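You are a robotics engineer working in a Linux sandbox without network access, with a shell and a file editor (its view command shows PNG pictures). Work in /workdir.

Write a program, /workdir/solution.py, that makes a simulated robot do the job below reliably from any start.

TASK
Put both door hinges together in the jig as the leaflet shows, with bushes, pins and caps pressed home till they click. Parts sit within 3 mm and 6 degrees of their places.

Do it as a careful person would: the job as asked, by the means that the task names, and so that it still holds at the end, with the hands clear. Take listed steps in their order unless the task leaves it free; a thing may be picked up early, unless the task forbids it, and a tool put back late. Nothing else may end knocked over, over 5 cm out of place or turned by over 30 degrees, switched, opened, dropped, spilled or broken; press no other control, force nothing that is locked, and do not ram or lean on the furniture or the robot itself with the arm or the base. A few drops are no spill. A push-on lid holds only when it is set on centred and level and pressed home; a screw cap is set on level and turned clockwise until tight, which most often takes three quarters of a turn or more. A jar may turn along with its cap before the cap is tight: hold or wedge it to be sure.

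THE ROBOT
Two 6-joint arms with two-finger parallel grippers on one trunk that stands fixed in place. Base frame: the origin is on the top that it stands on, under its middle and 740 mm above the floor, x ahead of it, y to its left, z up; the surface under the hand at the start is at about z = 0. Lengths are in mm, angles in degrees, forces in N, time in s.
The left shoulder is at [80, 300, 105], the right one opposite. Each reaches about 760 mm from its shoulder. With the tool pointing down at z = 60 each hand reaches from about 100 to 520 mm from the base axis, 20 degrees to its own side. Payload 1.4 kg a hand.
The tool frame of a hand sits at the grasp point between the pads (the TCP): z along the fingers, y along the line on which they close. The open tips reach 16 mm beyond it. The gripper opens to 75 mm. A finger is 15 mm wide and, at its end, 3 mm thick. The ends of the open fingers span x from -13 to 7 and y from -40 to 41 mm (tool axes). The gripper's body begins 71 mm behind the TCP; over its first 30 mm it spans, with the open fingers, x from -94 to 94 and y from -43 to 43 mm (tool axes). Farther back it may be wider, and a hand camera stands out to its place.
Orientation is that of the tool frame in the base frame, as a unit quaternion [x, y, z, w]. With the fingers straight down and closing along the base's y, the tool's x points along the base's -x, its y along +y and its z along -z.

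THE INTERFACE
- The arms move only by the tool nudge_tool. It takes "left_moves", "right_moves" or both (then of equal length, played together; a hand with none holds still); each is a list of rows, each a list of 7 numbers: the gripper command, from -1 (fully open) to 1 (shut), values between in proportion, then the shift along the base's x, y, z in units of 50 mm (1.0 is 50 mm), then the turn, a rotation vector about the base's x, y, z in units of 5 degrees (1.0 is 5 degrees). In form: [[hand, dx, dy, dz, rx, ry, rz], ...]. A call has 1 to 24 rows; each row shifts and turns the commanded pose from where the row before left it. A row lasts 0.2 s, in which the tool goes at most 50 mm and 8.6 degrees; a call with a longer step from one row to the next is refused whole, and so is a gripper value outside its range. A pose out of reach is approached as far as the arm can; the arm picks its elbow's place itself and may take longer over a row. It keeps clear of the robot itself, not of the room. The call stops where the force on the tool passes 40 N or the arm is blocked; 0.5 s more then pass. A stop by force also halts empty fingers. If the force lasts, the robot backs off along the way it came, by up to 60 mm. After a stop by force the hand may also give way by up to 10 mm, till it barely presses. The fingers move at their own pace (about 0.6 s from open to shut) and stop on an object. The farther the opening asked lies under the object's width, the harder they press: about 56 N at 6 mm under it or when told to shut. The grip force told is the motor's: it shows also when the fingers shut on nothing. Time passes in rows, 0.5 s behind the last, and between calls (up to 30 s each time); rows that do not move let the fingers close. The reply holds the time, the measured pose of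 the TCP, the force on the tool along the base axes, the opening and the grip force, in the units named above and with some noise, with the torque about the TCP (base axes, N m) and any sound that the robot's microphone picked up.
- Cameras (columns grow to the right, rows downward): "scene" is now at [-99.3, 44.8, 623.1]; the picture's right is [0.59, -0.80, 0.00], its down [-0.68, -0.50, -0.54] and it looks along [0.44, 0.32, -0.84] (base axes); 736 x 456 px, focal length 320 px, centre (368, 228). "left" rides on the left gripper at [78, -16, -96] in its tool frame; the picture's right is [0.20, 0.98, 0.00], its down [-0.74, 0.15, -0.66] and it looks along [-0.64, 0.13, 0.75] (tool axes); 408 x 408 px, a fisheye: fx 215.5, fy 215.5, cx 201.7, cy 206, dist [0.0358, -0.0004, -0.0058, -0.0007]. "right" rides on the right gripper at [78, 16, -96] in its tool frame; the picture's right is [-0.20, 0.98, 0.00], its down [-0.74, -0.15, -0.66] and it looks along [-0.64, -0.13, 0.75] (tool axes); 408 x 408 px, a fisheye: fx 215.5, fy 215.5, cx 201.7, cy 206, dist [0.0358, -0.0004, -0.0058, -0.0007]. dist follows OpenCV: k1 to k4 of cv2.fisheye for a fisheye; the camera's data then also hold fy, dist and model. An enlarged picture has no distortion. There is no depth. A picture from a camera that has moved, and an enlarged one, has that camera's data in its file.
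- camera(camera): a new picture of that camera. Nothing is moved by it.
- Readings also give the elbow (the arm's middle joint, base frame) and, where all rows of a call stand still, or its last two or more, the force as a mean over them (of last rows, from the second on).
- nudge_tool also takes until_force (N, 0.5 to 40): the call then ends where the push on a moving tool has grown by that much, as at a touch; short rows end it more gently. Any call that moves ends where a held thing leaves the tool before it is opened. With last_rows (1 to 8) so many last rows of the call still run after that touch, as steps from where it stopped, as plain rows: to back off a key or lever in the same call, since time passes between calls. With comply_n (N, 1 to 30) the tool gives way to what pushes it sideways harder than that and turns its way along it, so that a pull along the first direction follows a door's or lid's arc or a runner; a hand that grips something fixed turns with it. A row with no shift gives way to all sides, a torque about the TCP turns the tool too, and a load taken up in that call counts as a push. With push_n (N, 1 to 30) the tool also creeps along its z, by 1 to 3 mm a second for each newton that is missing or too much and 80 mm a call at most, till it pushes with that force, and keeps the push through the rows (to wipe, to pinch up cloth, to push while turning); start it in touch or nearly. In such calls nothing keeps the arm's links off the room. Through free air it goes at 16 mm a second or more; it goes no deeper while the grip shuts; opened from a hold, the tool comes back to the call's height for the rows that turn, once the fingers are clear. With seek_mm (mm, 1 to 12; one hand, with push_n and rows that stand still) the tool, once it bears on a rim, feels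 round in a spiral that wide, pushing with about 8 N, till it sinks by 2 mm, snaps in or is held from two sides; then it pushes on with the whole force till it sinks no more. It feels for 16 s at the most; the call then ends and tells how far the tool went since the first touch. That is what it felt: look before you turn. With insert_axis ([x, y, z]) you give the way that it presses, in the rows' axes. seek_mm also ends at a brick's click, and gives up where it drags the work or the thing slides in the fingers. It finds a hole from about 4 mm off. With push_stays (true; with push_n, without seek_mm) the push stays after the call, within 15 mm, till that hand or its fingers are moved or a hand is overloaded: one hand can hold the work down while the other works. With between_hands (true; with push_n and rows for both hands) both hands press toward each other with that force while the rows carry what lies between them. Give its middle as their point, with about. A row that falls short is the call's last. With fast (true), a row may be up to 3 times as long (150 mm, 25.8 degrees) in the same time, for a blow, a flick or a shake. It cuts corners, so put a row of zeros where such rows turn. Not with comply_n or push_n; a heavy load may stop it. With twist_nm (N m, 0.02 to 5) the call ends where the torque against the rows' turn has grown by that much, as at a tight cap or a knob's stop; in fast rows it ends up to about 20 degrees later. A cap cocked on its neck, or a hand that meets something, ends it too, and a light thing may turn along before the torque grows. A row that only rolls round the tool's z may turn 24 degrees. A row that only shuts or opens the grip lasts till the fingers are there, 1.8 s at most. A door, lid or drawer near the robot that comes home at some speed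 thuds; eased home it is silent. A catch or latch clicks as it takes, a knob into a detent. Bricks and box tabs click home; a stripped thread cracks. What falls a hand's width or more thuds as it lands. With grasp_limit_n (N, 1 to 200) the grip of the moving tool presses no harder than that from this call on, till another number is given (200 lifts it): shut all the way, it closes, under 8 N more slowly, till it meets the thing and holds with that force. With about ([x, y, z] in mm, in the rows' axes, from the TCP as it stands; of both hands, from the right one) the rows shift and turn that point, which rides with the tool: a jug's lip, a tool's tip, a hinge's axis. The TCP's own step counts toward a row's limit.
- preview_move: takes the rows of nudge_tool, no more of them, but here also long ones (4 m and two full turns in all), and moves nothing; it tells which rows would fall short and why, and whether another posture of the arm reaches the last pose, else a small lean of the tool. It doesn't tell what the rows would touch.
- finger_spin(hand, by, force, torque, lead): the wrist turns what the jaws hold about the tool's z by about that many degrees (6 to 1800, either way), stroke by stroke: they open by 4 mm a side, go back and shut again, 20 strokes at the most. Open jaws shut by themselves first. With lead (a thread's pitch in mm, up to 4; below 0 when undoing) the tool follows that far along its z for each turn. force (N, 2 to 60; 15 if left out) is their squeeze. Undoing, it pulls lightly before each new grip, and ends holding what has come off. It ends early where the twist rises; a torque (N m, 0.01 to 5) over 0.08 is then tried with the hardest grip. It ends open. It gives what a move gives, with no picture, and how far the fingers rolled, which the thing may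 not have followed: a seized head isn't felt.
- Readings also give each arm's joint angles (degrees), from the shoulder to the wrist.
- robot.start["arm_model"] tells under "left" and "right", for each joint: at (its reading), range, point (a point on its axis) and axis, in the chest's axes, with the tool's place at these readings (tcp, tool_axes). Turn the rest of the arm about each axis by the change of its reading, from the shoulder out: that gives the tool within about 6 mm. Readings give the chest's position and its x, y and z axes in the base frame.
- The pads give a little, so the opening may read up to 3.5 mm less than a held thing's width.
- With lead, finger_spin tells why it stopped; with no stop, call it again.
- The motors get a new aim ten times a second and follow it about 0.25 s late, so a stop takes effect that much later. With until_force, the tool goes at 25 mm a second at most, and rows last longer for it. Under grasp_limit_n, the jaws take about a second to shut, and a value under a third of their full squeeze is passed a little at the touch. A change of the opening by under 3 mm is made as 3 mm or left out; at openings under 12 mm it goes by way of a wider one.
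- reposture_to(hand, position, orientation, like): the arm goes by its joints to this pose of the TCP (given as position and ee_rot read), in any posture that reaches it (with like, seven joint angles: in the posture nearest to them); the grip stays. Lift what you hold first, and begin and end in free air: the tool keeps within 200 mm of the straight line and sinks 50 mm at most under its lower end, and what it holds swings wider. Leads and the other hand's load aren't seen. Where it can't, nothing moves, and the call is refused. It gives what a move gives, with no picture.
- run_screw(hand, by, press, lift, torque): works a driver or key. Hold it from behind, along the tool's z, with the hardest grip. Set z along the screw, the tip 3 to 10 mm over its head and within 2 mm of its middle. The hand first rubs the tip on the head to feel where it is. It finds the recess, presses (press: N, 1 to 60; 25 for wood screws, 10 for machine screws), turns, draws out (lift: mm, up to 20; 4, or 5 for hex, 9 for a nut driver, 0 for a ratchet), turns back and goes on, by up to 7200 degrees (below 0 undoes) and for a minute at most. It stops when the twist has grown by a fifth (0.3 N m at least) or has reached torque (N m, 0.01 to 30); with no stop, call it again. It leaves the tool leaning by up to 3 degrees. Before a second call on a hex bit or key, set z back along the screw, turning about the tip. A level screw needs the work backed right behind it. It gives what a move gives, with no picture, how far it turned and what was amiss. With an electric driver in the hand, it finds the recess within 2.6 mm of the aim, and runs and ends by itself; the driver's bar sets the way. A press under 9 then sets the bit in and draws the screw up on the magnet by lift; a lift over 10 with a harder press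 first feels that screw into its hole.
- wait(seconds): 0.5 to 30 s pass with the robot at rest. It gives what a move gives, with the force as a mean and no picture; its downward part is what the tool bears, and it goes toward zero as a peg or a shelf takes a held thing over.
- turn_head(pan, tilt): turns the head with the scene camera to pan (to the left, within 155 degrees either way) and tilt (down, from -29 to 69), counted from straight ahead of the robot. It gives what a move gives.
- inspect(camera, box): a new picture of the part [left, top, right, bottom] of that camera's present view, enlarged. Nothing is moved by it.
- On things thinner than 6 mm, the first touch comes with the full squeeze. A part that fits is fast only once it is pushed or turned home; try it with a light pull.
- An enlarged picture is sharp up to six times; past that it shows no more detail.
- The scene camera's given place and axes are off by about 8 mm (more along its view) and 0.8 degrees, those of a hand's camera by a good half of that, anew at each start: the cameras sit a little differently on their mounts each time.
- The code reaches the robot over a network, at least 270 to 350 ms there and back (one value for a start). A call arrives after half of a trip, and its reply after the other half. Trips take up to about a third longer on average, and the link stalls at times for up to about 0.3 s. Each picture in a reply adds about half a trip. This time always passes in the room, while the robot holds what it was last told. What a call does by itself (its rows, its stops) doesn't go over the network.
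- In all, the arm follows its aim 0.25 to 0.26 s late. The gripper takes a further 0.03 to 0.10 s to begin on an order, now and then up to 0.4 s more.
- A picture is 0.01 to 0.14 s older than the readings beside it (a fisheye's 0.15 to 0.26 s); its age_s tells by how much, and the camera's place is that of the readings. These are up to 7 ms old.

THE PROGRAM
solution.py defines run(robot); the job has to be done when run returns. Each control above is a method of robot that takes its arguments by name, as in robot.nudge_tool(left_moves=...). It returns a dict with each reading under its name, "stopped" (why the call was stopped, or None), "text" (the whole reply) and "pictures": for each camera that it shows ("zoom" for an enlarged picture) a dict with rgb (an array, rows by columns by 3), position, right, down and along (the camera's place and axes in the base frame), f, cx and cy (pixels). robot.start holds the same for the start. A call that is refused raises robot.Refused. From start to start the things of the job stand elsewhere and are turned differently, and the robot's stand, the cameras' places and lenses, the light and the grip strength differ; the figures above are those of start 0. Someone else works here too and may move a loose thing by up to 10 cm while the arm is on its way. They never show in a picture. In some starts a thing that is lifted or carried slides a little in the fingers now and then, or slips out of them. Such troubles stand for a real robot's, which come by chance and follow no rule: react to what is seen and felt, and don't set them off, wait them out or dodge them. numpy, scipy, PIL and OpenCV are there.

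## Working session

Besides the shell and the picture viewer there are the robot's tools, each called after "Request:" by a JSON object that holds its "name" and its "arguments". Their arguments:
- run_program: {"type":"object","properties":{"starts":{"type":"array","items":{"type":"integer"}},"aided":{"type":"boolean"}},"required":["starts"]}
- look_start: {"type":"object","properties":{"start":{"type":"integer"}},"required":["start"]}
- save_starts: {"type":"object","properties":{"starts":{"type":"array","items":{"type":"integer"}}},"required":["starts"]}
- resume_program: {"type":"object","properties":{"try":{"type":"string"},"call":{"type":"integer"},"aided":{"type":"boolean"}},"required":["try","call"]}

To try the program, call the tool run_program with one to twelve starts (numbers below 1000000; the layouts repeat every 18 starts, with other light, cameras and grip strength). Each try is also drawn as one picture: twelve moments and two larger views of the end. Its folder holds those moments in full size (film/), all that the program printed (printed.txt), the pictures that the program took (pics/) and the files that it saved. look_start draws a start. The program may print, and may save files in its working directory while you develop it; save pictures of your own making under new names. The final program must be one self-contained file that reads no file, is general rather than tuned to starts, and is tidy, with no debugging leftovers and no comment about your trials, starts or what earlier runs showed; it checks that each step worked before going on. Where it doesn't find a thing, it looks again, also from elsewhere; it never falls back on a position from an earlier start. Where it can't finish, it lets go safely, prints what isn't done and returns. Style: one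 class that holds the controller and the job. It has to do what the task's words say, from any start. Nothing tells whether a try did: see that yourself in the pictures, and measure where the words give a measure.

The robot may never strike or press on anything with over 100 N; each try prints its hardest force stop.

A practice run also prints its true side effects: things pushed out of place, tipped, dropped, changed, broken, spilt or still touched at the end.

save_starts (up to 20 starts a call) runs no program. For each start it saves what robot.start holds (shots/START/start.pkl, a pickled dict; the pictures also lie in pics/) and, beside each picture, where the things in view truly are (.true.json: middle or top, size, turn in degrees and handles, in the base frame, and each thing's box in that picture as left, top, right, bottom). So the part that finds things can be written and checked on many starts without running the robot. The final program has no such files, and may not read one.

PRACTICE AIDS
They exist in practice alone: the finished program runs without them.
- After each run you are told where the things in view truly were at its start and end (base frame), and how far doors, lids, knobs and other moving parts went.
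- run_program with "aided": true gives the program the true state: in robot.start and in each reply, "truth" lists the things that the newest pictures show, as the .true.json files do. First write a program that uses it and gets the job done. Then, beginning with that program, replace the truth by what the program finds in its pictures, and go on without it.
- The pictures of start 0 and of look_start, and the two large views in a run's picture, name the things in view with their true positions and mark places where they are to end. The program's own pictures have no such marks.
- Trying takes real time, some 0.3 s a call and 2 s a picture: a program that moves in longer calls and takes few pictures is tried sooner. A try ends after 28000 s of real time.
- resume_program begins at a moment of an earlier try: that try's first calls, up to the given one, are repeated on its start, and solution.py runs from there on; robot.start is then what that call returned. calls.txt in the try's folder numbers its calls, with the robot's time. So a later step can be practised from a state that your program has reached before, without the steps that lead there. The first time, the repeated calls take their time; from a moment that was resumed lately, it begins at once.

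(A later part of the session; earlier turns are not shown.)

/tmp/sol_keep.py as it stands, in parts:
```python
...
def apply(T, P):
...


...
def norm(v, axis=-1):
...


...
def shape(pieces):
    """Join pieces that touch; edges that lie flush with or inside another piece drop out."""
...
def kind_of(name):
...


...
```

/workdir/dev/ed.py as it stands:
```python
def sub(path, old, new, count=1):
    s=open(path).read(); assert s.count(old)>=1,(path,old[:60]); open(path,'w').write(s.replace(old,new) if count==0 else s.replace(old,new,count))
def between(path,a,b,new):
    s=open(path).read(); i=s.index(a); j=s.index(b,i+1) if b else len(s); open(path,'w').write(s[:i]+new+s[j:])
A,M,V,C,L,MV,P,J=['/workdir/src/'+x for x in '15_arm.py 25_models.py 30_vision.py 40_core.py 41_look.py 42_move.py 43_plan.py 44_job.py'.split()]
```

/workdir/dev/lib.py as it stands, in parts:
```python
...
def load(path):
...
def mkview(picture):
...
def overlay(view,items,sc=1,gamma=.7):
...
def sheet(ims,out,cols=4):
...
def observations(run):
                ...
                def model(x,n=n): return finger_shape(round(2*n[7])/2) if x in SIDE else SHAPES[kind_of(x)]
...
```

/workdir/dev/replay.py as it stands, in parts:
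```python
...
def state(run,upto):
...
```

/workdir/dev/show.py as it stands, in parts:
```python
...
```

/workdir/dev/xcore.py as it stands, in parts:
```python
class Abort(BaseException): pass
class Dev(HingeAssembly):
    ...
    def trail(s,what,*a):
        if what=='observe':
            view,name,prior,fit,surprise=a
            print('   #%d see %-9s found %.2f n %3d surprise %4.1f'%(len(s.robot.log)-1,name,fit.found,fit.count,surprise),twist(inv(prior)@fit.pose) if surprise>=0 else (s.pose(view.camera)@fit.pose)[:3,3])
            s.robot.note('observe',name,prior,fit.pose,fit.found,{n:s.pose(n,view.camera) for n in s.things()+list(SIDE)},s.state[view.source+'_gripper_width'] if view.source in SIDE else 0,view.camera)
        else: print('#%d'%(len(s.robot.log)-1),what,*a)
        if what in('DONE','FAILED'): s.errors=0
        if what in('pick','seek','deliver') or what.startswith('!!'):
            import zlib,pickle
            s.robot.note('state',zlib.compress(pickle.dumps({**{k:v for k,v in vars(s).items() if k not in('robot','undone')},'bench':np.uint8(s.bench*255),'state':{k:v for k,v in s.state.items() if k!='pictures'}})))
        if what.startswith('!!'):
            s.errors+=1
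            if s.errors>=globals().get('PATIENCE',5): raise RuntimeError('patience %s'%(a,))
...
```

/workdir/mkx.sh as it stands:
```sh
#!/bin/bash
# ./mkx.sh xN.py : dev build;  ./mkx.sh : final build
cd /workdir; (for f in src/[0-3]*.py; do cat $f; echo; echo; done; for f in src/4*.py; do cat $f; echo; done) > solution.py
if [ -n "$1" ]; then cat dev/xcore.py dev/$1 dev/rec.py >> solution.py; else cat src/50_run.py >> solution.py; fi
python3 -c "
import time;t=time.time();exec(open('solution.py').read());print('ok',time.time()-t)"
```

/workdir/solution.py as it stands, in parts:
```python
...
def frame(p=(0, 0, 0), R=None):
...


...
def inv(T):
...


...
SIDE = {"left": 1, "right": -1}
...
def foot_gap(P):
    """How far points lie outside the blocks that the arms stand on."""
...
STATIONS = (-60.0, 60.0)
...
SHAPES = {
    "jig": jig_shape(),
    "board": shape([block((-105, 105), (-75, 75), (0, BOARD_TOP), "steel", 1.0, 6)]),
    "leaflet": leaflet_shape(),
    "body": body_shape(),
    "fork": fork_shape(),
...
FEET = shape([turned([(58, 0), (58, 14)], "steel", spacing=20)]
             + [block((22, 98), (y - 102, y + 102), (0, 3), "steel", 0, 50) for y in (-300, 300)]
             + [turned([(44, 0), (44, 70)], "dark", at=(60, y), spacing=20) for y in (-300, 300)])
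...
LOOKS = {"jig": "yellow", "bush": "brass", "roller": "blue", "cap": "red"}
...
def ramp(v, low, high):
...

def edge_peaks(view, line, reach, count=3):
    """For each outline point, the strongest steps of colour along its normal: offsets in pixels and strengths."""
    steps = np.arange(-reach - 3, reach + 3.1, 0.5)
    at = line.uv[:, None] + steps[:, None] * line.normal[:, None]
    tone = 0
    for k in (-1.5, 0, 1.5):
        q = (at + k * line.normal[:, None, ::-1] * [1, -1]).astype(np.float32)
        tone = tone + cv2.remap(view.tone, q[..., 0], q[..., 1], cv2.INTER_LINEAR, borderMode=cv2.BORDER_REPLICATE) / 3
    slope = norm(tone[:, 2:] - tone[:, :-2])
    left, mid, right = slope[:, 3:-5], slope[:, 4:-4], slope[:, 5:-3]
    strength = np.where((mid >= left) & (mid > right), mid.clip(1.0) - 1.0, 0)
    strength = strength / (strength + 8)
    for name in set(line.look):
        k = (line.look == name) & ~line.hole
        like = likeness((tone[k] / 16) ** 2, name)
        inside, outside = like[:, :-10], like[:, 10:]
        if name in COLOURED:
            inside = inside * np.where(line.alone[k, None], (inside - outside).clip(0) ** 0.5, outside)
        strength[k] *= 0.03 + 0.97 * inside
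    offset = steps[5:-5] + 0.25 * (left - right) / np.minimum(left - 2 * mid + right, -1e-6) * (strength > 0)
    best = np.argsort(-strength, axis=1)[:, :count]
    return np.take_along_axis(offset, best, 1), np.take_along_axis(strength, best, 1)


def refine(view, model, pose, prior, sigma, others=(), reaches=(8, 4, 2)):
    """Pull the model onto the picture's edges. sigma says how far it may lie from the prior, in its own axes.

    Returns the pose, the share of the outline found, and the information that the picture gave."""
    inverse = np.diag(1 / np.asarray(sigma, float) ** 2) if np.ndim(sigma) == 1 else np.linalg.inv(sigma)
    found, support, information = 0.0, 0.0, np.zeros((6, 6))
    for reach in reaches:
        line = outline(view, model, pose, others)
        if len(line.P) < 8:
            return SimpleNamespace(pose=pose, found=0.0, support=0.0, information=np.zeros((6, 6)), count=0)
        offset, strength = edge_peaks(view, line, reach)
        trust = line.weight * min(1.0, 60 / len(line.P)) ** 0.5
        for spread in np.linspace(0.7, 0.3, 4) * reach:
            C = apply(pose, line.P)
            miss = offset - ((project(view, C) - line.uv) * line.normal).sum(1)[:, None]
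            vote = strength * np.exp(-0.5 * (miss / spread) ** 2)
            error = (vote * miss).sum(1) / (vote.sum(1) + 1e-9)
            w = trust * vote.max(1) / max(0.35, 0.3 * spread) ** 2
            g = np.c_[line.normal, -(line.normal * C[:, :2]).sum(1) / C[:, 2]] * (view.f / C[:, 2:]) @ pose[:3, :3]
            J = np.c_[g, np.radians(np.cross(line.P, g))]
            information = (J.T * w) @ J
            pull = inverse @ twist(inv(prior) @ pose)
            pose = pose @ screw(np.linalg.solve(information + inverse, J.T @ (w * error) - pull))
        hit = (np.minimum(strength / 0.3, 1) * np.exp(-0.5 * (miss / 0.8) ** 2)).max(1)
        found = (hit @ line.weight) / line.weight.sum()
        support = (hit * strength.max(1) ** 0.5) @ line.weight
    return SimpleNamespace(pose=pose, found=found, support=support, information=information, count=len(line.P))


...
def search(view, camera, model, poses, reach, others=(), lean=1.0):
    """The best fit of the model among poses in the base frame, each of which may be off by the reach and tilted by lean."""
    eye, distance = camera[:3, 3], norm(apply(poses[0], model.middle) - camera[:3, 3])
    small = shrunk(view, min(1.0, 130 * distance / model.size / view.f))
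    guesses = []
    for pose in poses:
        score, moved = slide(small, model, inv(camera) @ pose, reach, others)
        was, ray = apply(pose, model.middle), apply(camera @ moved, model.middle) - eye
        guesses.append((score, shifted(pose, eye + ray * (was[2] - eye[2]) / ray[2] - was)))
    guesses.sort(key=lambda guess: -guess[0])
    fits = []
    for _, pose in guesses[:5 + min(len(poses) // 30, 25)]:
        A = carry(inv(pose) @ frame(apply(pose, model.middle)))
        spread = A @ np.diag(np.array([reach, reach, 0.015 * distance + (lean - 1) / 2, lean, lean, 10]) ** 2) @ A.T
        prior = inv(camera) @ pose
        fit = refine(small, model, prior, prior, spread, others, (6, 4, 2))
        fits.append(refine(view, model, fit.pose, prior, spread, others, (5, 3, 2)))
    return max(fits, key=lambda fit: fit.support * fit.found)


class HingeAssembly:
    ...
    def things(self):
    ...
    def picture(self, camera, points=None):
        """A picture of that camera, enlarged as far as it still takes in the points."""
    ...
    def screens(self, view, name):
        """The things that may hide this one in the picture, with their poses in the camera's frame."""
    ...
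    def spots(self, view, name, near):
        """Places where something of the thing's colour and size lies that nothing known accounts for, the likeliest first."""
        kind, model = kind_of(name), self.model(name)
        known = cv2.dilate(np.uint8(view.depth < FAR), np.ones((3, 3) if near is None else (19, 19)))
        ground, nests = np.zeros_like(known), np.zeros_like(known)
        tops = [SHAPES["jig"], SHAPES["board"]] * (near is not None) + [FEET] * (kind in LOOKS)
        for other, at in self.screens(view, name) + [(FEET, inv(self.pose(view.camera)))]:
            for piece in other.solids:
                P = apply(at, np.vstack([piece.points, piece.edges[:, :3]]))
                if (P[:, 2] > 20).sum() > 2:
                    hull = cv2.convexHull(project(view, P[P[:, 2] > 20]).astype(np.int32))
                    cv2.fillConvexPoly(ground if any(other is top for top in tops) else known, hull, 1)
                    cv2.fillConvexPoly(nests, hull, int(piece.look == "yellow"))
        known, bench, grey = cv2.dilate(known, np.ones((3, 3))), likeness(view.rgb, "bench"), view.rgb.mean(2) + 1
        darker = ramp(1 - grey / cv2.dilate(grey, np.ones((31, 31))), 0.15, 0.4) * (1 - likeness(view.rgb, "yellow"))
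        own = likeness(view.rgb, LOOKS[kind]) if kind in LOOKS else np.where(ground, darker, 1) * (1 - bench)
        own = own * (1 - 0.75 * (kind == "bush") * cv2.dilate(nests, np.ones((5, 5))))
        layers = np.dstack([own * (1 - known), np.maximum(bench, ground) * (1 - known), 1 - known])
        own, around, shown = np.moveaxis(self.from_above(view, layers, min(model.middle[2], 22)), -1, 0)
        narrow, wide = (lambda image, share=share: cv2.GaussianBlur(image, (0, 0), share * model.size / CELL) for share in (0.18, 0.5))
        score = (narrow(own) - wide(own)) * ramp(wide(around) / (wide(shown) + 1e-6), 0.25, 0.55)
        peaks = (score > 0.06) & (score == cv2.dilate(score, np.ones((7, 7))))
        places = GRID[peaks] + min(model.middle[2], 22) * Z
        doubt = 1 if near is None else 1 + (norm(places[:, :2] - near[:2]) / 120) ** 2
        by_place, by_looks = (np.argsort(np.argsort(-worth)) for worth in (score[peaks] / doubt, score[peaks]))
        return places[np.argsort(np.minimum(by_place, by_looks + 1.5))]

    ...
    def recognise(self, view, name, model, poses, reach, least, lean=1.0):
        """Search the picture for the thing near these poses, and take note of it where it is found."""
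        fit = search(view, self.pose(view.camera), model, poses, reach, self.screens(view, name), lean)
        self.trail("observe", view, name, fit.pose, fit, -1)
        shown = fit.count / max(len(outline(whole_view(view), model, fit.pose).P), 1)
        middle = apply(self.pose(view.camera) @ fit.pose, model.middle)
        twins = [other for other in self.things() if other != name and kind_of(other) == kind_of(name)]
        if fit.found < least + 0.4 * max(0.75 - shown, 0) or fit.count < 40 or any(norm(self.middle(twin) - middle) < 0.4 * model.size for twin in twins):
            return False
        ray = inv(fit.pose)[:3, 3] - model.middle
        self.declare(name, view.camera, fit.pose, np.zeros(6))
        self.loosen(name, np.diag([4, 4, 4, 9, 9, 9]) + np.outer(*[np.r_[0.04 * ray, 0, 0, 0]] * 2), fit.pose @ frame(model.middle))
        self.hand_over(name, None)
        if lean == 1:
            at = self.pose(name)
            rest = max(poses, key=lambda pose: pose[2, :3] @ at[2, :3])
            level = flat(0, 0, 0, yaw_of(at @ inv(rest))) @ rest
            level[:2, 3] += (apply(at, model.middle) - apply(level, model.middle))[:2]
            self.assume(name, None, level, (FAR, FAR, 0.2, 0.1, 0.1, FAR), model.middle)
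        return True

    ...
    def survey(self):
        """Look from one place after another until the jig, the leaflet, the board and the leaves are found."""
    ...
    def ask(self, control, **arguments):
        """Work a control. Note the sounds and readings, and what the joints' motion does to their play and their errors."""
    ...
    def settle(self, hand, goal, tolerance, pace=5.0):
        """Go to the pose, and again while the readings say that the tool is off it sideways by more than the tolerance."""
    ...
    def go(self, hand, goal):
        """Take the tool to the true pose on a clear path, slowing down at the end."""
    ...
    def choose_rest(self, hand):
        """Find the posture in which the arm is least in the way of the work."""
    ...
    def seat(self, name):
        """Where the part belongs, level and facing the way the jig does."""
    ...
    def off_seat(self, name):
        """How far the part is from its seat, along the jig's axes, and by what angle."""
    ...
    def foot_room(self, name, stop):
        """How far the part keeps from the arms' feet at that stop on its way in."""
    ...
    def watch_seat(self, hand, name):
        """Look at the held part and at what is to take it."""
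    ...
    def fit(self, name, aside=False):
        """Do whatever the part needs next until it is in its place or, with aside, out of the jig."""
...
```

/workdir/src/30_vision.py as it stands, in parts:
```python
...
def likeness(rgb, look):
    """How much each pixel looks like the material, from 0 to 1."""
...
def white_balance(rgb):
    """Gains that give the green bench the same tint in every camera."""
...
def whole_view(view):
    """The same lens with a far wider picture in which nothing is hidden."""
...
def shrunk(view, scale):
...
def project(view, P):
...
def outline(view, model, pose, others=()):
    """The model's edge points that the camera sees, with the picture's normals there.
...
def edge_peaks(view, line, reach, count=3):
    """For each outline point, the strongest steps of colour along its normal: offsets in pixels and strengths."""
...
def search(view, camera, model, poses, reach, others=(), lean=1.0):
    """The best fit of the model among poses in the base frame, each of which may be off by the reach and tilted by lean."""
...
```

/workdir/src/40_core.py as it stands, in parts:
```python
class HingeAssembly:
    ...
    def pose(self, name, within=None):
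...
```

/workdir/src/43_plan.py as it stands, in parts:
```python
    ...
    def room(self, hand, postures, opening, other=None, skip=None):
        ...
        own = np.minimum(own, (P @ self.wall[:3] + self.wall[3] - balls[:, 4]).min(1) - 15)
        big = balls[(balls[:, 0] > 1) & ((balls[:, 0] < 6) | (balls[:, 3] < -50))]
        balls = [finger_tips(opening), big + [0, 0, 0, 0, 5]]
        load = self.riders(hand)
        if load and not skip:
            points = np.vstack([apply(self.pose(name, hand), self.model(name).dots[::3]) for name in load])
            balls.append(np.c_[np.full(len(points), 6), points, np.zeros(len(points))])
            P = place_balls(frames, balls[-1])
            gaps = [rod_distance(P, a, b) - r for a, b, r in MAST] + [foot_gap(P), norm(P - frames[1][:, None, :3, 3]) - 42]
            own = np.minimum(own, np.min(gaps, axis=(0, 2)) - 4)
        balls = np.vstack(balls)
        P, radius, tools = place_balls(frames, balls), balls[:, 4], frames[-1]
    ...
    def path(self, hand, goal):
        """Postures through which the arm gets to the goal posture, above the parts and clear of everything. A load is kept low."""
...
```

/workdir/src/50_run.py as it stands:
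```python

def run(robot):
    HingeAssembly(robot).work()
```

```bash
cd /workdir; grep -v "settle\|feed" runs/034_start48/log.txt | cut -c1-125 | grep -v "see left\|see right" | sed -n '1,22p'; echo ...;  grep -v "settle\|feed" runs/034_start48/log.txt | cut -c1-125 | tail -48; python3 dev/show.py 034_start48 2 24 4 0.42
```

```text
   #3 see jig       found 0.76 n 1187 surprise -1.0 [121.52 194.88   9.96]
   #3 see leaflet   found 0.74 n 150 surprise -1.0 [469.37 306.92  16.76]
   #4 see board     found 0.83 n 983 surprise -1.0 [230.59 -93.4    4.32]
   #5 see fork 0    found 0.85 n 406 surprise -1.0 [ -5.37 427.38   7.17]
   #6 see fork 1    found 0.41 n 247 surprise -1.0 [ 368.96 -476.17   -7.05]
   #7 see fork 1    found 0.29 n 417 surprise -1.0 [ 446.26 -364.65   -5.3 ]
   #8 see fork 1    found 0.21 n 409 surprise -1.0 [ 456.11 -249.61  -16.31]
   #9 see fork 1    found 0.33 n 418 surprise -1.0 [260.49 420.08 -20.34]
   #10 see body 0    found 0.41 n 187 surprise -1.0 [ 397.11 -506.8   -12.06]
   #11 see body 0    found 0.71 n 331 surprise -1.0 [249.39 406.11  -0.05]
   #12 see body 1    found 0.32 n 268 surprise -1.0 [ 409.32 -332.27   20.57]
   #13 see body 1    found 0.28 n 297 surprise -1.0 [380.31 513.67  -1.98]
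   #14 see body 1    found 0.26 n 279 surprise -1.0 [ 485.9  -230.7   -10.77]
   #15 see body 1    found 0.46 n 119 surprise -1.0 [ 629.09 -405.48   -0.45]
   #18 see fork 1    found 0.31 n 310 surprise -1.0 [-141.76  153.89  -14.44]
   #19 see fork 1    found 0.32 n 379 surprise -1.0 [ 425.66 -343.91   22.44]
   #20 see fork 1    found 0.31 n 299 surprise -1.0 [ 401.95 -453.79   25.28]
   #21 see fork 1    found 0.23 n 410 surprise -1.0 [ 431.8  -258.85    1.96]
   #22 see body 1    found 0.52 n 155 surprise -1.0 [-178.    122.03    7.63]
   #23 see body 1    found 0.53 n 196 surprise -1.0 [ 446.81 -499.5    17.17]
   #24 see body 1    found 0.36 n 269 surprise -1.0 [ 422.2  -335.24   12.29]
   #25 see body 1    found 0.32 n 271 surprise -1.0 [ 490.66 -229.29  -14.46]
...
#54 pick body 0 left 9.983583271904628 6.1 [0. 0. 0.]
   #59 see body 0    found 0.70 n 257 surprise 13.6 [-0.8  -6.5  -0.13 -0.47  1.69  1.5 ]
   #61 see left      found 0.70 n 119 surprise 11.5 [ 1.51 -0.25 -1.32 -0.21  0.12  0.22]
   #61 see body 0    found 0.59 n 284 surprise  4.9 [-0.3  -0.4  -1.07 -0.23  0.38 -0.28]
   #61 see body 0    found 0.69 n 301 surprise  1.0 [ 0.73 -1.16 -1.97 -1.2  -0.48 -1.49]
#63 gripped 6.8 [-0.73  1.1  -1.11  0.1   0.1  -0.02]
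   #66 see body 0    found 0.77 n 235 surprise  6.4 [-0.23  0.36  0.1  -0.22 -0.15 -0.61]
#66 deliver body 0
   #69 see jig       found 0.83 n 556 surprise 11.8 [ 0.87 -2.99  0.53 -1.02 -0.23 -0.13]
   #69 see body 0    found 0.71 n 235 surprise  0.4 [-0.14 -0.07 -0.03 -0.06  0.13  0.02]
#69 off seat [-0.27  0.47 43.  ] 0.8794814003969234 in hand [ -0.5  -48.75  48.74   0.14   0.14   0.49]
   #72 see jig       found 0.82 n 494 surprise  3.1 [ 1.05 -0.89 -0.03 -0.31 -0.14  0.04]
   #72 see body 0    found 0.75 n 233 surprise  0.3 [ 0.08 -0.05 -0.18  0.04  0.07 -0.02]
#72 off seat [-0.72  0.56 21.06] 0.3050504195880056 in hand [ -0.42 -48.76  48.76   0.11   0.21   0.5 ]
   #75 see jig       found 0.75 n 386 surprise  3.4 [-0.69 -0.1  -0.15 -0.2   0.25  0.02]
   #75 see body 0    found 0.72 n 196 surprise  5.1 [-0.48  0.25  0.7  -0.04  0.01 -0.18]
#75 off seat [ 0.74  0.35 -0.99] 0.22735700847085588 in hand [ -0.3  -48.7   48.61   0.1    0.22   0.56]
   #79 see jig       found 0.85 n 612 surprise  3.1 [ 0.52 -0.65 -0.39 -0.23 -0.13 -0.06]
   #79 see body 0    found 0.76 n 253 surprise  3.9 [ 0.44  0.51 -0.78 -0.17  0.33 -0.37]
#79 rests body 0 True [ 0.02  0.56 -0.04] 0.458599818392576
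#79 !! body 1 the body 1 can't be taken where it seems to lie
#82 seek body 1
   #83 see body 1    found 0.58 n  54 surprise -1.0 [-103.44  -23.91   46.78]
   #84 see body 1    found 0.66 n 131 surprise -1.0 [178.33  21.35  24.5 ]
   #88 see body 1    found 0.46 n 181 surprise -1.0 [146.2    2.77  13.79]
   #89 see body 1    found 0.50 n 163 surprise -1.0 [255.13 -30.21  41.37]
   #90 see body 1    found 0.36 n 266 surprise -1.0 [ 414.47 -202.63   39.11]
   #91 see body 1    found 0.40 n 212 surprise -1.0 [216.6   98.43  20.73]
   #92 see body 1    found 0.70 n 100 surprise -1.0 [ 177.36 -195.15   22.64]
#92 pick body 1 right 93.14594293072068 6.1 [163.14  -0.    76.07]
   #100 see right     found 0.79 n 182 surprise 10.9 [ 3.76 -0.88 -2.4   0.73  0.5   0.72]
   #101 see jig       found 0.66 n 883 surprise  8.0 [-26.76  -8.93  19.09  -0.16   5.56   1.97]
   #104 see jig       found 0.74 n 894 surprise  8.1 [ 2.45  3.36 -5.54  1.13 -0.88  0.01]
   #109 see jig       found 0.77 n 863 surprise  8.2 [ 1.05 -3.44 -1.29 -0.81 -0.86  0.18]
#109 pick body 1 right 1516.4932297739238 6.1 [173.87  -0.    46.59]
   #112 see body 1    found 0.33 n 129 surprise  4.2 [ 3.6   4.07  1.42 -3.62  4.69  0.25]
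   #112 see body 1    found 0.55 n  90 surprise 10.2 [ 4.49  2.76 17.31 -7.36  5.9   8.61]
   #114 see right     found 0.77 n  84 surprise 12.8 [ 0.63  0.04 -0.72  0.36  0.03  0.29]
   #114 see body 1    found 0.15 n  58 surprise 10.4 [ 3.31  2.37 -2.57 -3.25  1.5   0.55]
   #114 see body 1    found 0.50 n 105 surprise 10.6 [ 2.97  3.2   0.31 -4.26  7.78  3.96]
#116 gripped 0.0 [ 0.96  1.21  0.1  -0.01 -0.06 -0.09]
#117 !! body 1 the grip on the body 1 failed
#118 pick body 1 right 74.61655689329409 6.1 [155.88  -0.    90.  ]
   #121 see body 1    found 0.53 n 119 surprise 48.6 [ -4.17  -5.27   5.79  -6.38 -11.98 -13.37]
   #121 see body 1    found 0.42 n 153 surprise 23.1 [  0.15  -1.01  -0.58  -7.51 -11.73 -13.55]
#121 !! body 1 the body 1 isn't where it was
Not done: the job: patience ('body 1', RuntimeError("the body 1 isn't where it was"))
!! undone {'the job': 'patience (\'body 1\', RuntimeError("the body 1 isn\'t where it was"))'}
22
```

View /workdir/view/a.png

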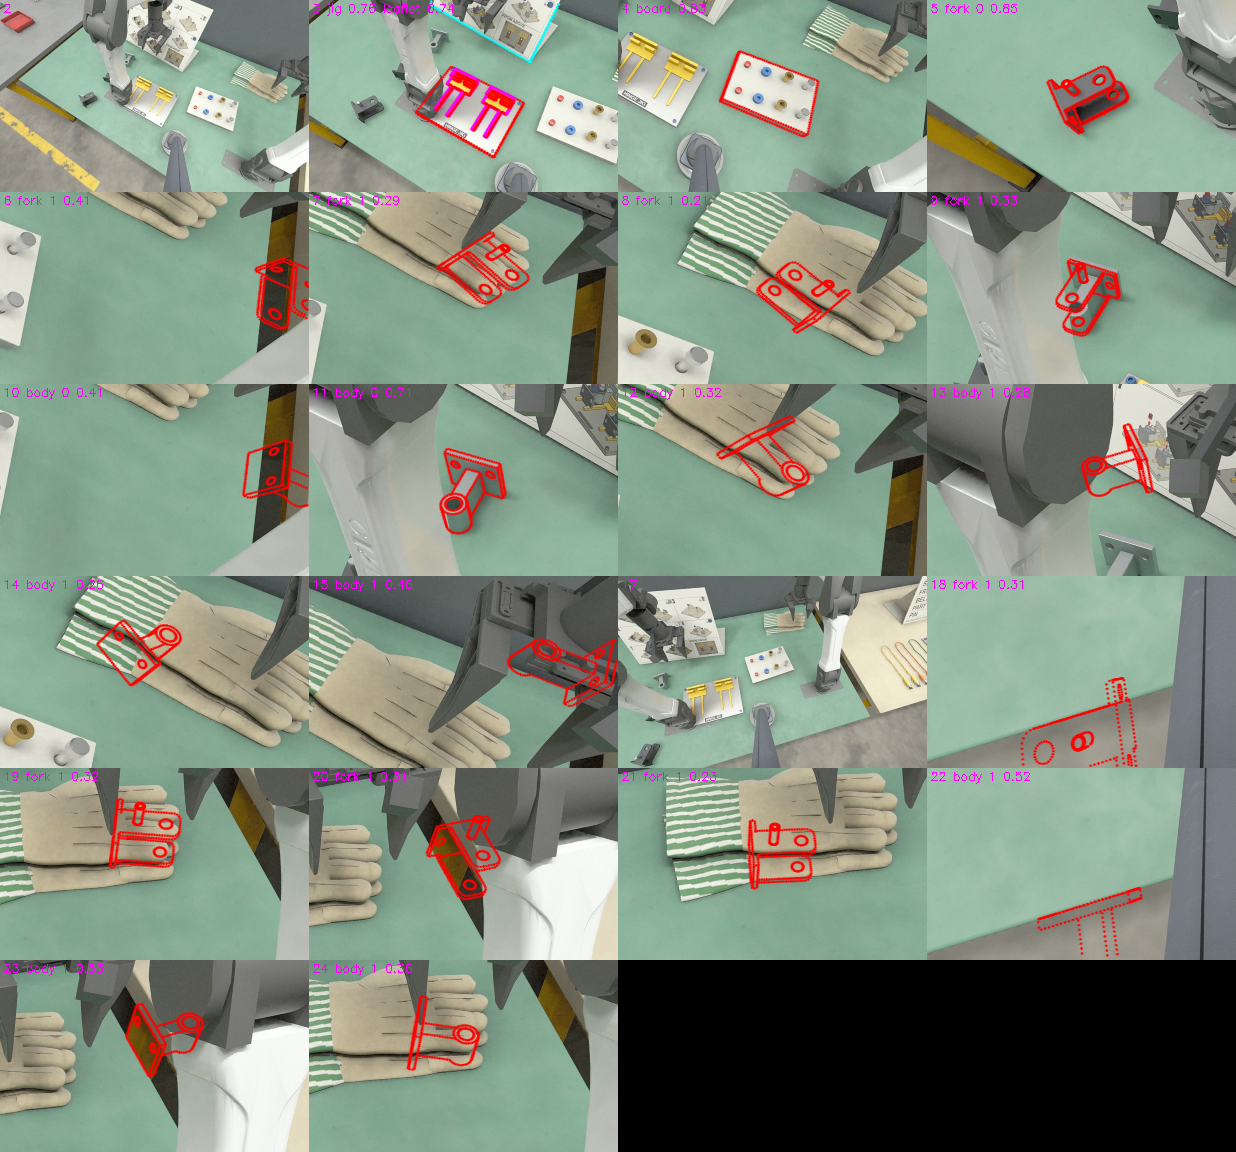

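```bash
cd /workdir/dev; cat > t9.py <<'EOF'
from lib import *
import os,re
truth={}
for s in range(18):
    T=[]
    for f in glob.glob(f'/workdir/shots/{s}/pics/*.true.json'):
        d=json.load(open(f)); T+=d if isinstance(d,list) else d['things']
    truth[s]=T
Ls=pickle.load(open('layouts.pkl','rb')); print(Ls[12])
rows=[]
for p in sorted(glob.glob('../runs/02[4-9]*')+glob.glob('../runs/03*')):
    run=os.path.basename(p)
    if not os.path.exists(p+'/log.pkl'): continue
    s=int(run.split('start')[1])%18; txt=open(p+'/log.txt').read()
    first=int(re.search(r'#(\d+) pick',txt)[1]) if 'pick' in txt else 999
    L={(int(m[1]),m[2].strip()):(float(m[3]),int(m[4]),np.array(m[5].split(),float)) for m in re.finditer(r'#(\d+) see (\w+ \d) +found ([\d.]+) n +(\d+) surprise -1.0 \[(.*)\]',txt)}
    G={c:white_balance(cv2.imread(p+'/pics/000_%s.png'%c)[:,:,::-1]) for c in('left','right','scene')}
    for o in observations(run):
        if (o.call,o.name) not in L or kind_of(o.name) not in('body','fork') or o.found<.5: continue
        f,n,pos=L[o.call,o.name]
        d=json.load(open(o.file[:-4]+'.json')); d['rgb']=cv2.imread(o.file)[:,:,::-1]*G[o.cam]; v=mkview(d)
        shown=n/max(len(outline(whole_view(v),o.model,o.pose).P),1)
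        mask=np.zeros(v.rgb.shape[:2],np.uint8)
        for piece in o.model.solids:
            P=apply(o.pose,np.vstack([piece.points,piece.edges[:,:3]])); cv2.fillConvexPoly(mask,cv2.convexHull(project(v,P).astype(np.int32)),1)
        inner=cv2.erode(mask,np.ones((5,5)))>0; ring=(cv2.dilate(mask,np.ones((15,15)))>0)&(cv2.dilate(mask,np.ones((5,5)))==0)
        b=likeness(v.rgb,'bench')
        dist=min([norm(np.array(t['centre'][:2])-pos[:2]) for t in truth[s] if t['name'].startswith(o.name[:4])]+[999])
        rows.append((run,o.call,o.name,o.cam,o.call<first,f,n,shown,b[inner].mean() if inner.any() else 1,b[ring].mean() if ring.any() else 0,dist))
pickle.dump(rows,open('/tmp/rows.pkl','wb'))
good=[r for r in rows if r[4] and r[10]<50]
for k in('body','fork'):
    A=np.array([r[5:10] for r in good if r[2].startswith(k)]); print(k,len(A)); print(np.percentile(A,[0,3,10,50,100],axis=0))
for r in rows:
    if not(r[4] and r[10]<50) and r[5]>=.56+.4*max(.75-r[7],0)-.03 or r[4] and r[10]<50 and (r[5]<.66 or r[7]<.7): print(*r[:5],'found %.2f n %d shown %.2f in %.2f ring %.2f dist %.0f'%r[5:])
EOF
python3 t9.py 2>&1 | cut -c1-140 | tail -75
```

```text
[ WARN:0@0.466] global loadsave.cpp:275 findDecoder imread_('../runs/024_start10/pics/000_left.png'): can't open/read file: check file path/
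{'jig': (np.int64(122), np.int64(185), 273), 'things': [{'name': 'body leaf', 'centre': [265.0, 413.0, 22.0], 'size': [58.0, 65.0, 44.0], 'y
Traceback (most recent call last):
  File "/workdir/dev/t9.py", line 17, in <module>
    G={c:white_balance(cv2.imread(p+'/pics/000_%s.png'%c)[:,:,::-1]) for c in('left','right','scene')}
                       ~~~~~~~~~~~~~~~~~~~~~~~~~~~~~~~~~~^^^^^^^^^^
TypeError: 'NoneType' object is not subscriptable
```

```bash
cd /workdir/dev; sed -i "s#if not os.path.exists(p+'/log.pkl'): continue#if not os.path.exists(p+'/log.pkl') or not os.path.exists(p+'/pics/000_left.png'): continue#; s/; print(Ls\[12\])//" t9.py; python3 t9.py 2>&1 | cut -c1-140 | tail -75; df -h /workdir | tail -1; du -sh /workdir/runs
```

```text
body 30
[[  0.71 270.     1.     0.36   0.84]
 [  0.71 270.     1.     0.37   0.84]
 [  0.71 270.     1.     0.41   0.98]
 [  0.74 313.     1.     0.47   1.  ]
 [  0.81 335.     1.     0.62   1.  ]]
fork 53
[[  0.66 227.     0.59   0.04   0.57]
 [  0.68 279.52   0.82   0.04   0.77]
 [  0.73 349.4    1.     0.05   1.  ]
 [  0.79 395.     1.     0.2    1.  ]
 [  0.87 439.     1.01   0.34   1.  ]]
027_start21 8 body 1 scene False found 0.77 n 335 shown 1.00 in 0.43 ring 1.00 dist 15
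027_start27 21 body 0 scene False found 0.74 n 294 shown 1.00 in 0.51 ring 1.00 dist 13
027_start29 17 body 0 scene False found 0.75 n 303 shown 1.00 in 0.41 ring 1.00 dist 33
027_start29 43 body 0 left False found 0.64 n 265 shown 1.00 in 0.35 ring 1.00 dist 24
027_start31 11 body 1 scene False found 0.64 n 199 shown 0.68 in 0.28 ring 0.53 dist 21
028_start21 8 body 1 scene False found 0.76 n 335 shown 1.00 in 0.43 ring 1.00 dist 15
028_start24 20 body 0 scene False found 0.69 n 160 shown 0.48 in 0.50 ring 1.00 dist 22
028_start29 15 body 1 scene False found 0.73 n 307 shown 1.00 in 0.43 ring 1.00 dist 32
028_start31 13 body 1 scene False found 0.63 n 200 shown 0.68 in 0.28 ring 0.53 dist 21
029_start21 8 body 1 scene False found 0.77 n 335 shown 1.00 in 0.43 ring 1.00 dist 15
029_start21 30 body 0 right False found 0.78 n 310 shown 1.00 in 0.30 ring 0.88 dist 48
029_start24 20 body 0 scene False found 0.68 n 158 shown 0.47 in 0.50 ring 1.00 dist 22
029_start29 15 body 1 scene False found 0.73 n 307 shown 1.00 in 0.43 ring 1.00 dist 32
029_start29 203 fork 1 left False found 0.72 n 370 shown 1.00 in 0.24 ring 0.59 dist 70
029_start31 13 body 1 scene False found 0.63 n 200 shown 0.68 in 0.28 ring 0.53 dist 21
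029_start31 69 body 1 right False found 0.75 n 111 shown 0.37 in 0.36 ring 1.00 dist 69
029_start31 242 fork 0 right False found 0.54 n 187 shown 0.98 in 0.00 ring 0.29 dist 164
029_start31 301 fork 0 right False found 0.63 n 122 shown 0.54 in 0.03 ring 0.22 dist 315
029_start31 302 fork 0 right False found 0.57 n 157 shown 0.68 in 0.04 ring 0.30 dist 140
031_start21 8 body 1 scene False found 0.77 n 335 shown 1.00 in 0.43 ring 1.00 dist 15
031_start28 21 fork 1 scene False found 0.82 n 242 shown 0.71 in 0.04 ring 1.00 dist 29
031_start28 70 body 1 right False found 0.70 n 237 shown 0.81 in 0.60 ring 0.95 dist 88
031_start28 74 body 1 right False found 0.72 n 305 shown 1.00 in 0.58 ring 0.97 dist 87
031_start32 25 body 1 scene False found 0.75 n 308 shown 1.00 in 0.42 ring 1.00 dist 24
031_start32 67 body 1 left False found 0.69 n 230 shown 0.81 in 0.67 ring 1.00 dist 75
031_start33 12 body 1 scene False found 0.80 n 333 shown 1.00 in 0.51 ring 1.00 dist 17
031_start34 23 body 0 scene False found 0.78 n 295 shown 1.00 in 0.42 ring 1.00 dist 13
031_start35 11 body 1 scene False found 0.77 n 321 shown 1.00 in 0.45 ring 1.00 dist 16
031_start35 216 fork 1 right False found 0.81 n 394 shown 1.00 in 0.09 ring 1.00 dist 13
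031_start35 226 fork 1 right False found 0.85 n 312 shown 1.01 in 0.66 ring 0.74 dist 18
031_start35 288 fork 1 left False found 0.90 n 87 shown 0.29 in 0.00 ring 0.00 dist 36
031_start35 323 fork 1 left False found 0.84 n 412 shown 1.00 in 0.26 ring 0.98 dist 16
031_start35 375 fork 1 right False found 0.66 n 102 shown 0.43 in 0.26 ring 1.00 dist 74
031_start35 385 fork 1 left False found 0.54 n 189 shown 0.82 in 0.85 ring 0.54 dist 117
031_start35 388 fork 1 left False found 0.76 n 54 shown 0.20 in 0.26 ring 0.35 dist 437
031_start35 401 fork 1 right False found 0.53 n 244 shown 0.92 in 0.67 ring 0.67 dist 72
031_start35 416 fork 1 left False found 0.84 n 412 shown 1.00 in 0.27 ring 0.98 dist 15
032_start21 8 body 1 scene False found 0.76 n 335 shown 1.00 in 0.43 ring 1.00 dist 15
032_start26 13 body 1 scene False found 0.81 n 320 shown 1.00 in 0.49 ring 1.00 dist 30
032_start28 21 fork 1 scene False found 0.80 n 244 shown 0.71 in 0.04 ring 1.00 dist 29
032_start30 71 body 1 left True found 0.54 n 180 shown 0.79 in 0.91 ring 0.26 dist 850
032_start30 84 body 1 left True found 0.61 n 173 shown 0.80 in 0.89 ring 0.40 dist 725
032_start30 121 fork 1 scene False found 0.82 n 336 shown 0.88 in 0.38 ring 0.70 dist 18
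032_start30 158 body 1 left False found 0.68 n 225 shown 0.95 in 0.00 ring 0.26 dist 176
032_start30 170 body 1 left False found 0.71 n 136 shown 0.48 in 0.00 ring 0.00 dist 197
032_start31 13 body 1 scene False found 0.63 n 200 shown 0.68 in 0.28 ring 0.53 dist 20
032_start31 35 body 0 right False found 0.63 n 299 shown 1.00 in 0.36 ring 0.85 dist 73
032_start31 70 body 1 right False found 0.71 n 276 shown 1.00 in 0.71 ring 1.00 dist 16
032_start35 11 body 1 scene False found 0.77 n 321 shown 1.00 in 0.45 ring 1.00 dist 16
033_start44 11 body 1 scene False found 0.79 n 319 shown 1.00 in 0.49 ring 1.00 dist 16
033_start48 29 fork 1 scene True found 0.84 n 228 shown 0.59 in 0.34 ring 0.58 dist 23
033_start48 60 body 1 left True found 0.62 n 144 shown 0.58 in 0.91 ring 0.39 dist 907
033_start48 82 body 1 left True found 0.53 n 194 shown 0.78 in 0.73 ring 0.73 dist 598
033_start48 106 body 1 scene False found 0.75 n 147 shown 0.45 in 0.61 ring 0.79 dist 15
034_start44 15 body 0 scene False found 0.68 n 331 shown 1.00 in 0.52 ring 1.00 dist 14
034_start48 28 fork 1 scene True found 0.85 n 227 shown 0.59 in 0.34 ring 0.57 dist 22
034_start48 54 body 1 left False found 0.79 n 47 shown 0.18 in 0.20 ring 0.70 dist 526
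034_start48 84 body 1 left False found 0.66 n 131 shown 0.75 in 0.43 ring 0.31 dist 401
034_start48 92 body 1 left False found 0.70 n 100 shown 0.48 in 0.06 ring 0.48 dist 614
/dev/vda        252G  3.3G   78G   5% /
1.8G	/workdir/runs
```

```bash
cd /workdir/dev; cat > t10.py <<'EOF'
from lib import *
import os,re
rows=pickle.load(open('/tmp/rows.pkl','rb')); want={(r[0],r[1],r[2]):r for r in rows}
out=[]; ims=[]
for run in sorted({r[0] for r in rows}):
    p='../runs/'+run
    G={c:white_balance(cv2.imread(p+'/pics/000_%s.png'%c)[:,:,::-1]) for c in('left','right','scene')}
    done=set()
    for o in observations(run):
        k=(run,o.call,o.name)
        if k not in want or k in done: continue
        done.add(k); r=want[k]
        d=json.load(open(o.file[:-4]+'.json')); d['rgb']=cv2.imread(o.file)[:,:,::-1]*G[o.cam]; v=mkview(d)
        dist=norm(o.pose[:3,3])
        if v.f>5.5*dist: v=shrunk(v,5*dist/v.f)
        line=outline(v,o.model,o.pose,o.others)
        if len(line.P)<8: continue
        off,st=edge_peaks(v,line,2); hit=(np.minimum(st/.3,1)*np.exp(-.5*(off/.8)**2)).max(1)
        ang=np.arctan2(line.normal[:,1],line.normal[:,0]); same=np.exp(4*(np.cos(2*(ang[:,None]-ang))-1))@line.weight
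        w=line.weight/(same+5); even=hit@w/w.sum(); curved=hit[line.hole].mean() if line.hole.sum()>5 else -1
        out.append(r+(hit@line.weight/line.weight.sum(),even,curved))
        if r[5]>=.56+.4*max(.75-r[7],0)-.04 and (even<.62 or r[7]<.5):
            im=cv2.resize(overlay(v,[(o.model,o.pose)],1,.6),(210,170)); cv2.putText(im,'%s %d f%.2f e%.2f c%.2f'%(run[1:3]+run[9:],o.call,r[5],even,curved),(2,12),0,.4,(255,0,255)); cv2.putText(im,'s%.2f r%.2f'%(r[7],r[9]),(2,165),0,.4,(255,0,255)); ims.append(im)
pickle.dump(out,open('/tmp/rows2.pkl','wb')); sheet(ims[:42],'view/a.png',6); print(len(ims))
A=np.array([r[5:] for r in out if r[10]<50 and r[7]>.9 and r[9]>.8]); print(len(A)); print(np.percentile(A[:,[0,6,7,8]],[0,3,10,50,100],axis=0))
EOF
python3 t10.py 2>&1 | cut -c1-140 | tail -30
```

```text
29
104
[[0.64 0.64 0.63 0.41]
 [0.68 0.69 0.69 0.71]
 [0.71 0.71 0.73 0.75]
 [0.77 0.78 0.78 0.83]
 [0.87 0.87 0.85 0.95]]
```

View /workdir/view/a.png

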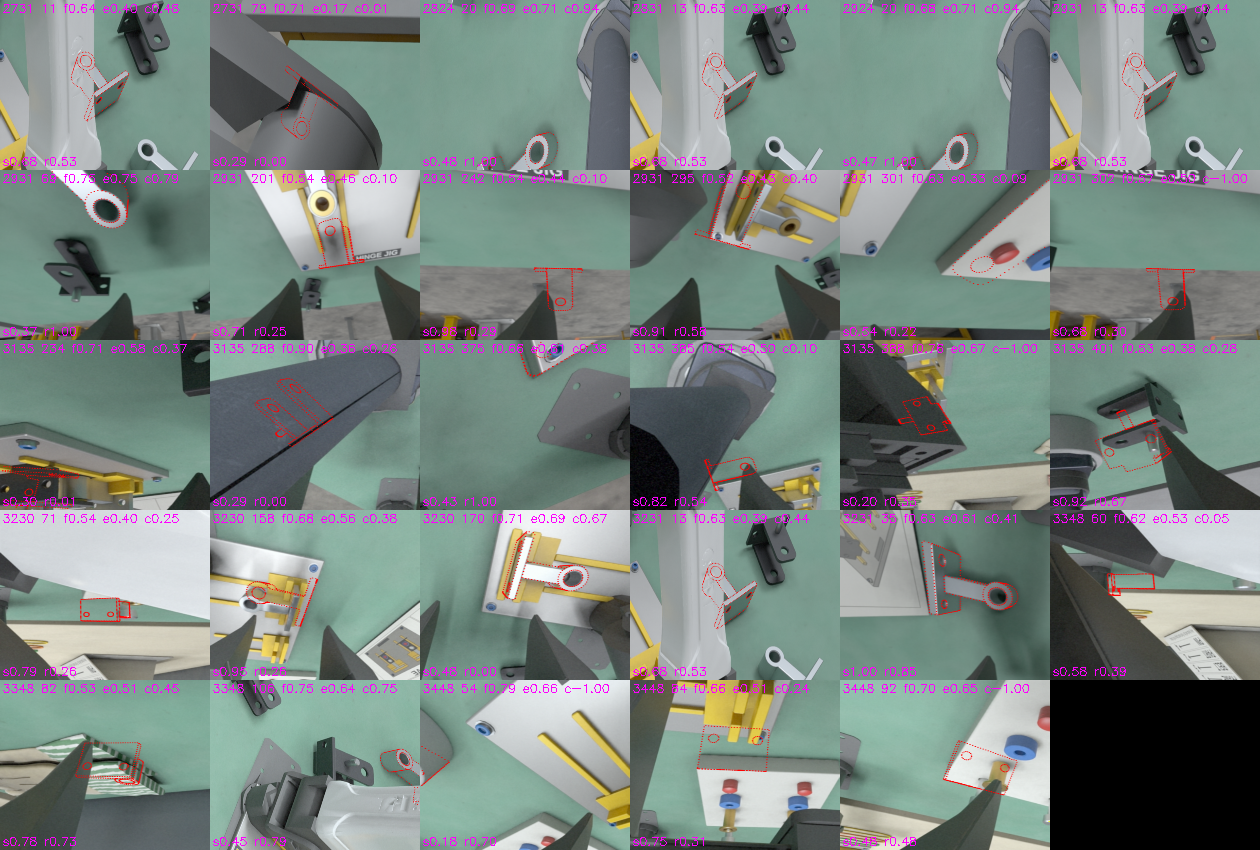

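```bash
cd /workdir; cat > /tmp/e3.py <<'EOF'
exec(open('dev/ed.py').read())
sub(V,'''    Returns the pose, the share of the outline found, and the information that the picture gave."""''','''    Returns the pose, the shares of the outline and of the holes' rims that were found, and the information that the picture gave."""''')
sub(V,"return SimpleNamespace(pose=pose, found=0.0, support=0.0,","return SimpleNamespace(pose=pose, found=0.0, holes=0.0, support=0.0,")
sub(V,'''    return SimpleNamespace(pose=pose, found=found, support=support, information=information, count=len(line.P))''','''    holes = (hit[line.hole].sum() + 2) / (line.hole.sum() + 6)
    return SimpleNamespace(pose=pose, found=found, holes=holes, support=support, information=information, count=len(line.P))''')
sub(V,'''    return max(fits, key=lambda fit: fit.support * fit.found)''','''    return max(fits, key=lambda fit: fit.support * fit.found * (1 + fit.holes))''')
sub(V,'''def edge_peaks(''','''def silhouette(view, pieces, pose):
    """A mask of where the pieces show in the picture."""
    mask = np.zeros(view.depth.shape, np.uint8)
    for piece in pieces:
        P = apply(pose, np.vstack([piece.points, piece.edges[:, :3]]))
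        if (P[:, 2] > 20).sum() > 2:
            cv2.fillConvexPoly(mask, cv2.convexHull(project(view, P[P[:, 2] > 20]).astype(np.int32)), 1)
    return mask


def edge_peaks(''')
between(L,'''        ground, nests = np.zeros_like''','''        layers = np.dstack''','''        ground, nests = np.zeros_like(known), np.zeros_like(known)
        tops = [SHAPES["jig"], SHAPES["board"]] * (near is not None) + [FEET] * (kind in LOOKS)
        for other, at in self.screens(view, name) + [(FEET, inv(self.pose(view.camera)))]:
            mask = ground if any(other is top for top in tops) else known
            mask |= silhouette(view, other.solids, at)
            nests |= silhouette(view, [piece for piece in other.solids if piece.look == "yellow"], at)
        known, bench, grey = cv2.dilate(known, np.ones((3, 3))), likeness(view.rgb, "bench"), view.rgb.mean(2) + 1
        if kind in LOOKS:
            own = likeness(view.rgb, LOOKS[kind]) * (1 - 0.75 * (kind == "bush") * cv2.dilate(nests, np.ones((5, 5))))
        else:
            darker = ramp(1 - grey / cv2.dilate(grey, np.ones((31, 31))), 0.15, 0.4)
            own = np.where(ground, darker, 1) * (1 - bench) * (1 - (kind != "board") * likeness(view.rgb, "brass"))
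''')
between(L,'''        shown = fit.count / max(''','''        ray = inv(fit.pose)''','''        shown = fit.count / max(len(outline(whole_view(view), model, fit.pose).P), 1)
        least += 0.4 * max(0.75 - shown, 0) + 0.7 * max(0.6 - fit.holes, 0) * (kind_of(name) in ("body", "fork"))
        middle = apply(self.pose(view.camera) @ fit.pose, model.middle)
        twins = [other for other in self.things() if other != name and kind_of(other) == kind_of(name)]
        if fit.found < least or fit.count < 40 or any(norm(self.middle(twin) - middle) < 0.4 * model.size for twin in twins):
            return False
''')
EOF
python3 /tmp/e3.py; sed -i "s/'   #%d see %-9s found %.2f n %3d surprise %4.1f'%(len(s.robot.log)-1,name,fit.found,fit.count,surprise)/'   #%d see %-9s found %.2f n %3d holes %.2f surprise %4.1f'%(len(s.robot.log)-1,name,fit.found,fit.count,fit.holes,surprise)/" dev/xcore.py
cat > dev/x8.py <<'EOF'
WATCHDOG=600; PATIENCE=3
class Probe(Dev):
    def way_in(s,name):
        return [s.seat(name)@frame(p) for p in((0,-4,10),(0,20,10),(-s.sx*.6,20,10),(-s.sx*.6,20,50))]
    def host(s,name): return 'jig'
    def install(s,hand,name,turn):
        W=s.way_in(name); T=lambda P: P@s.pose(hand,name)
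        s.go(hand,T(W[3])); s.watch_seat(hand,name)
        for k in(2,1): s.settle(hand,T(s.way_in(name)[k]),1); s.watch_seat(hand,name)
        for y in(14,10,7,4,1,-2,-5,-8):
            s.line(hand,T(s.seat(name)@frame((0,y,10))),2.5,push=0)
            print('!! aim',y,'got',s.off_seat(name)[0],s.state[hand+'_ft_force'])
            if s.off_seat(name)[0][1]-y>5: break
        s.watch_seat(hand,name); s.picture('scene'); s.ask('camera',camera=hand); raise Abort('done')
def main(robot):
    d=Probe(robot); d.survey()
    for h in SIDE: d.choose_rest(h)
    k=int(d.foot_room('fork 1',0)<d.foot_room('fork 0',0)); d.sx=STATIONS[k]
    try: d.fit('fork %d'%k)
    except (RuntimeError,Abort) as e: print('!! END',repr(e))
EOF
./mkx.sh x8.py;  sed -i 's/\[foot_gap(P), norm(P - frames\[1\]\[:, None, :3, 3\]) - 42/[foot_gap(P) + 25, norm(P - frames[1][:, None, :3, 3]) - 32/' solution.py; grep -c "foot_gap(P) + 25" solution.py
```

```text
ok 0.701359748840332
1
```

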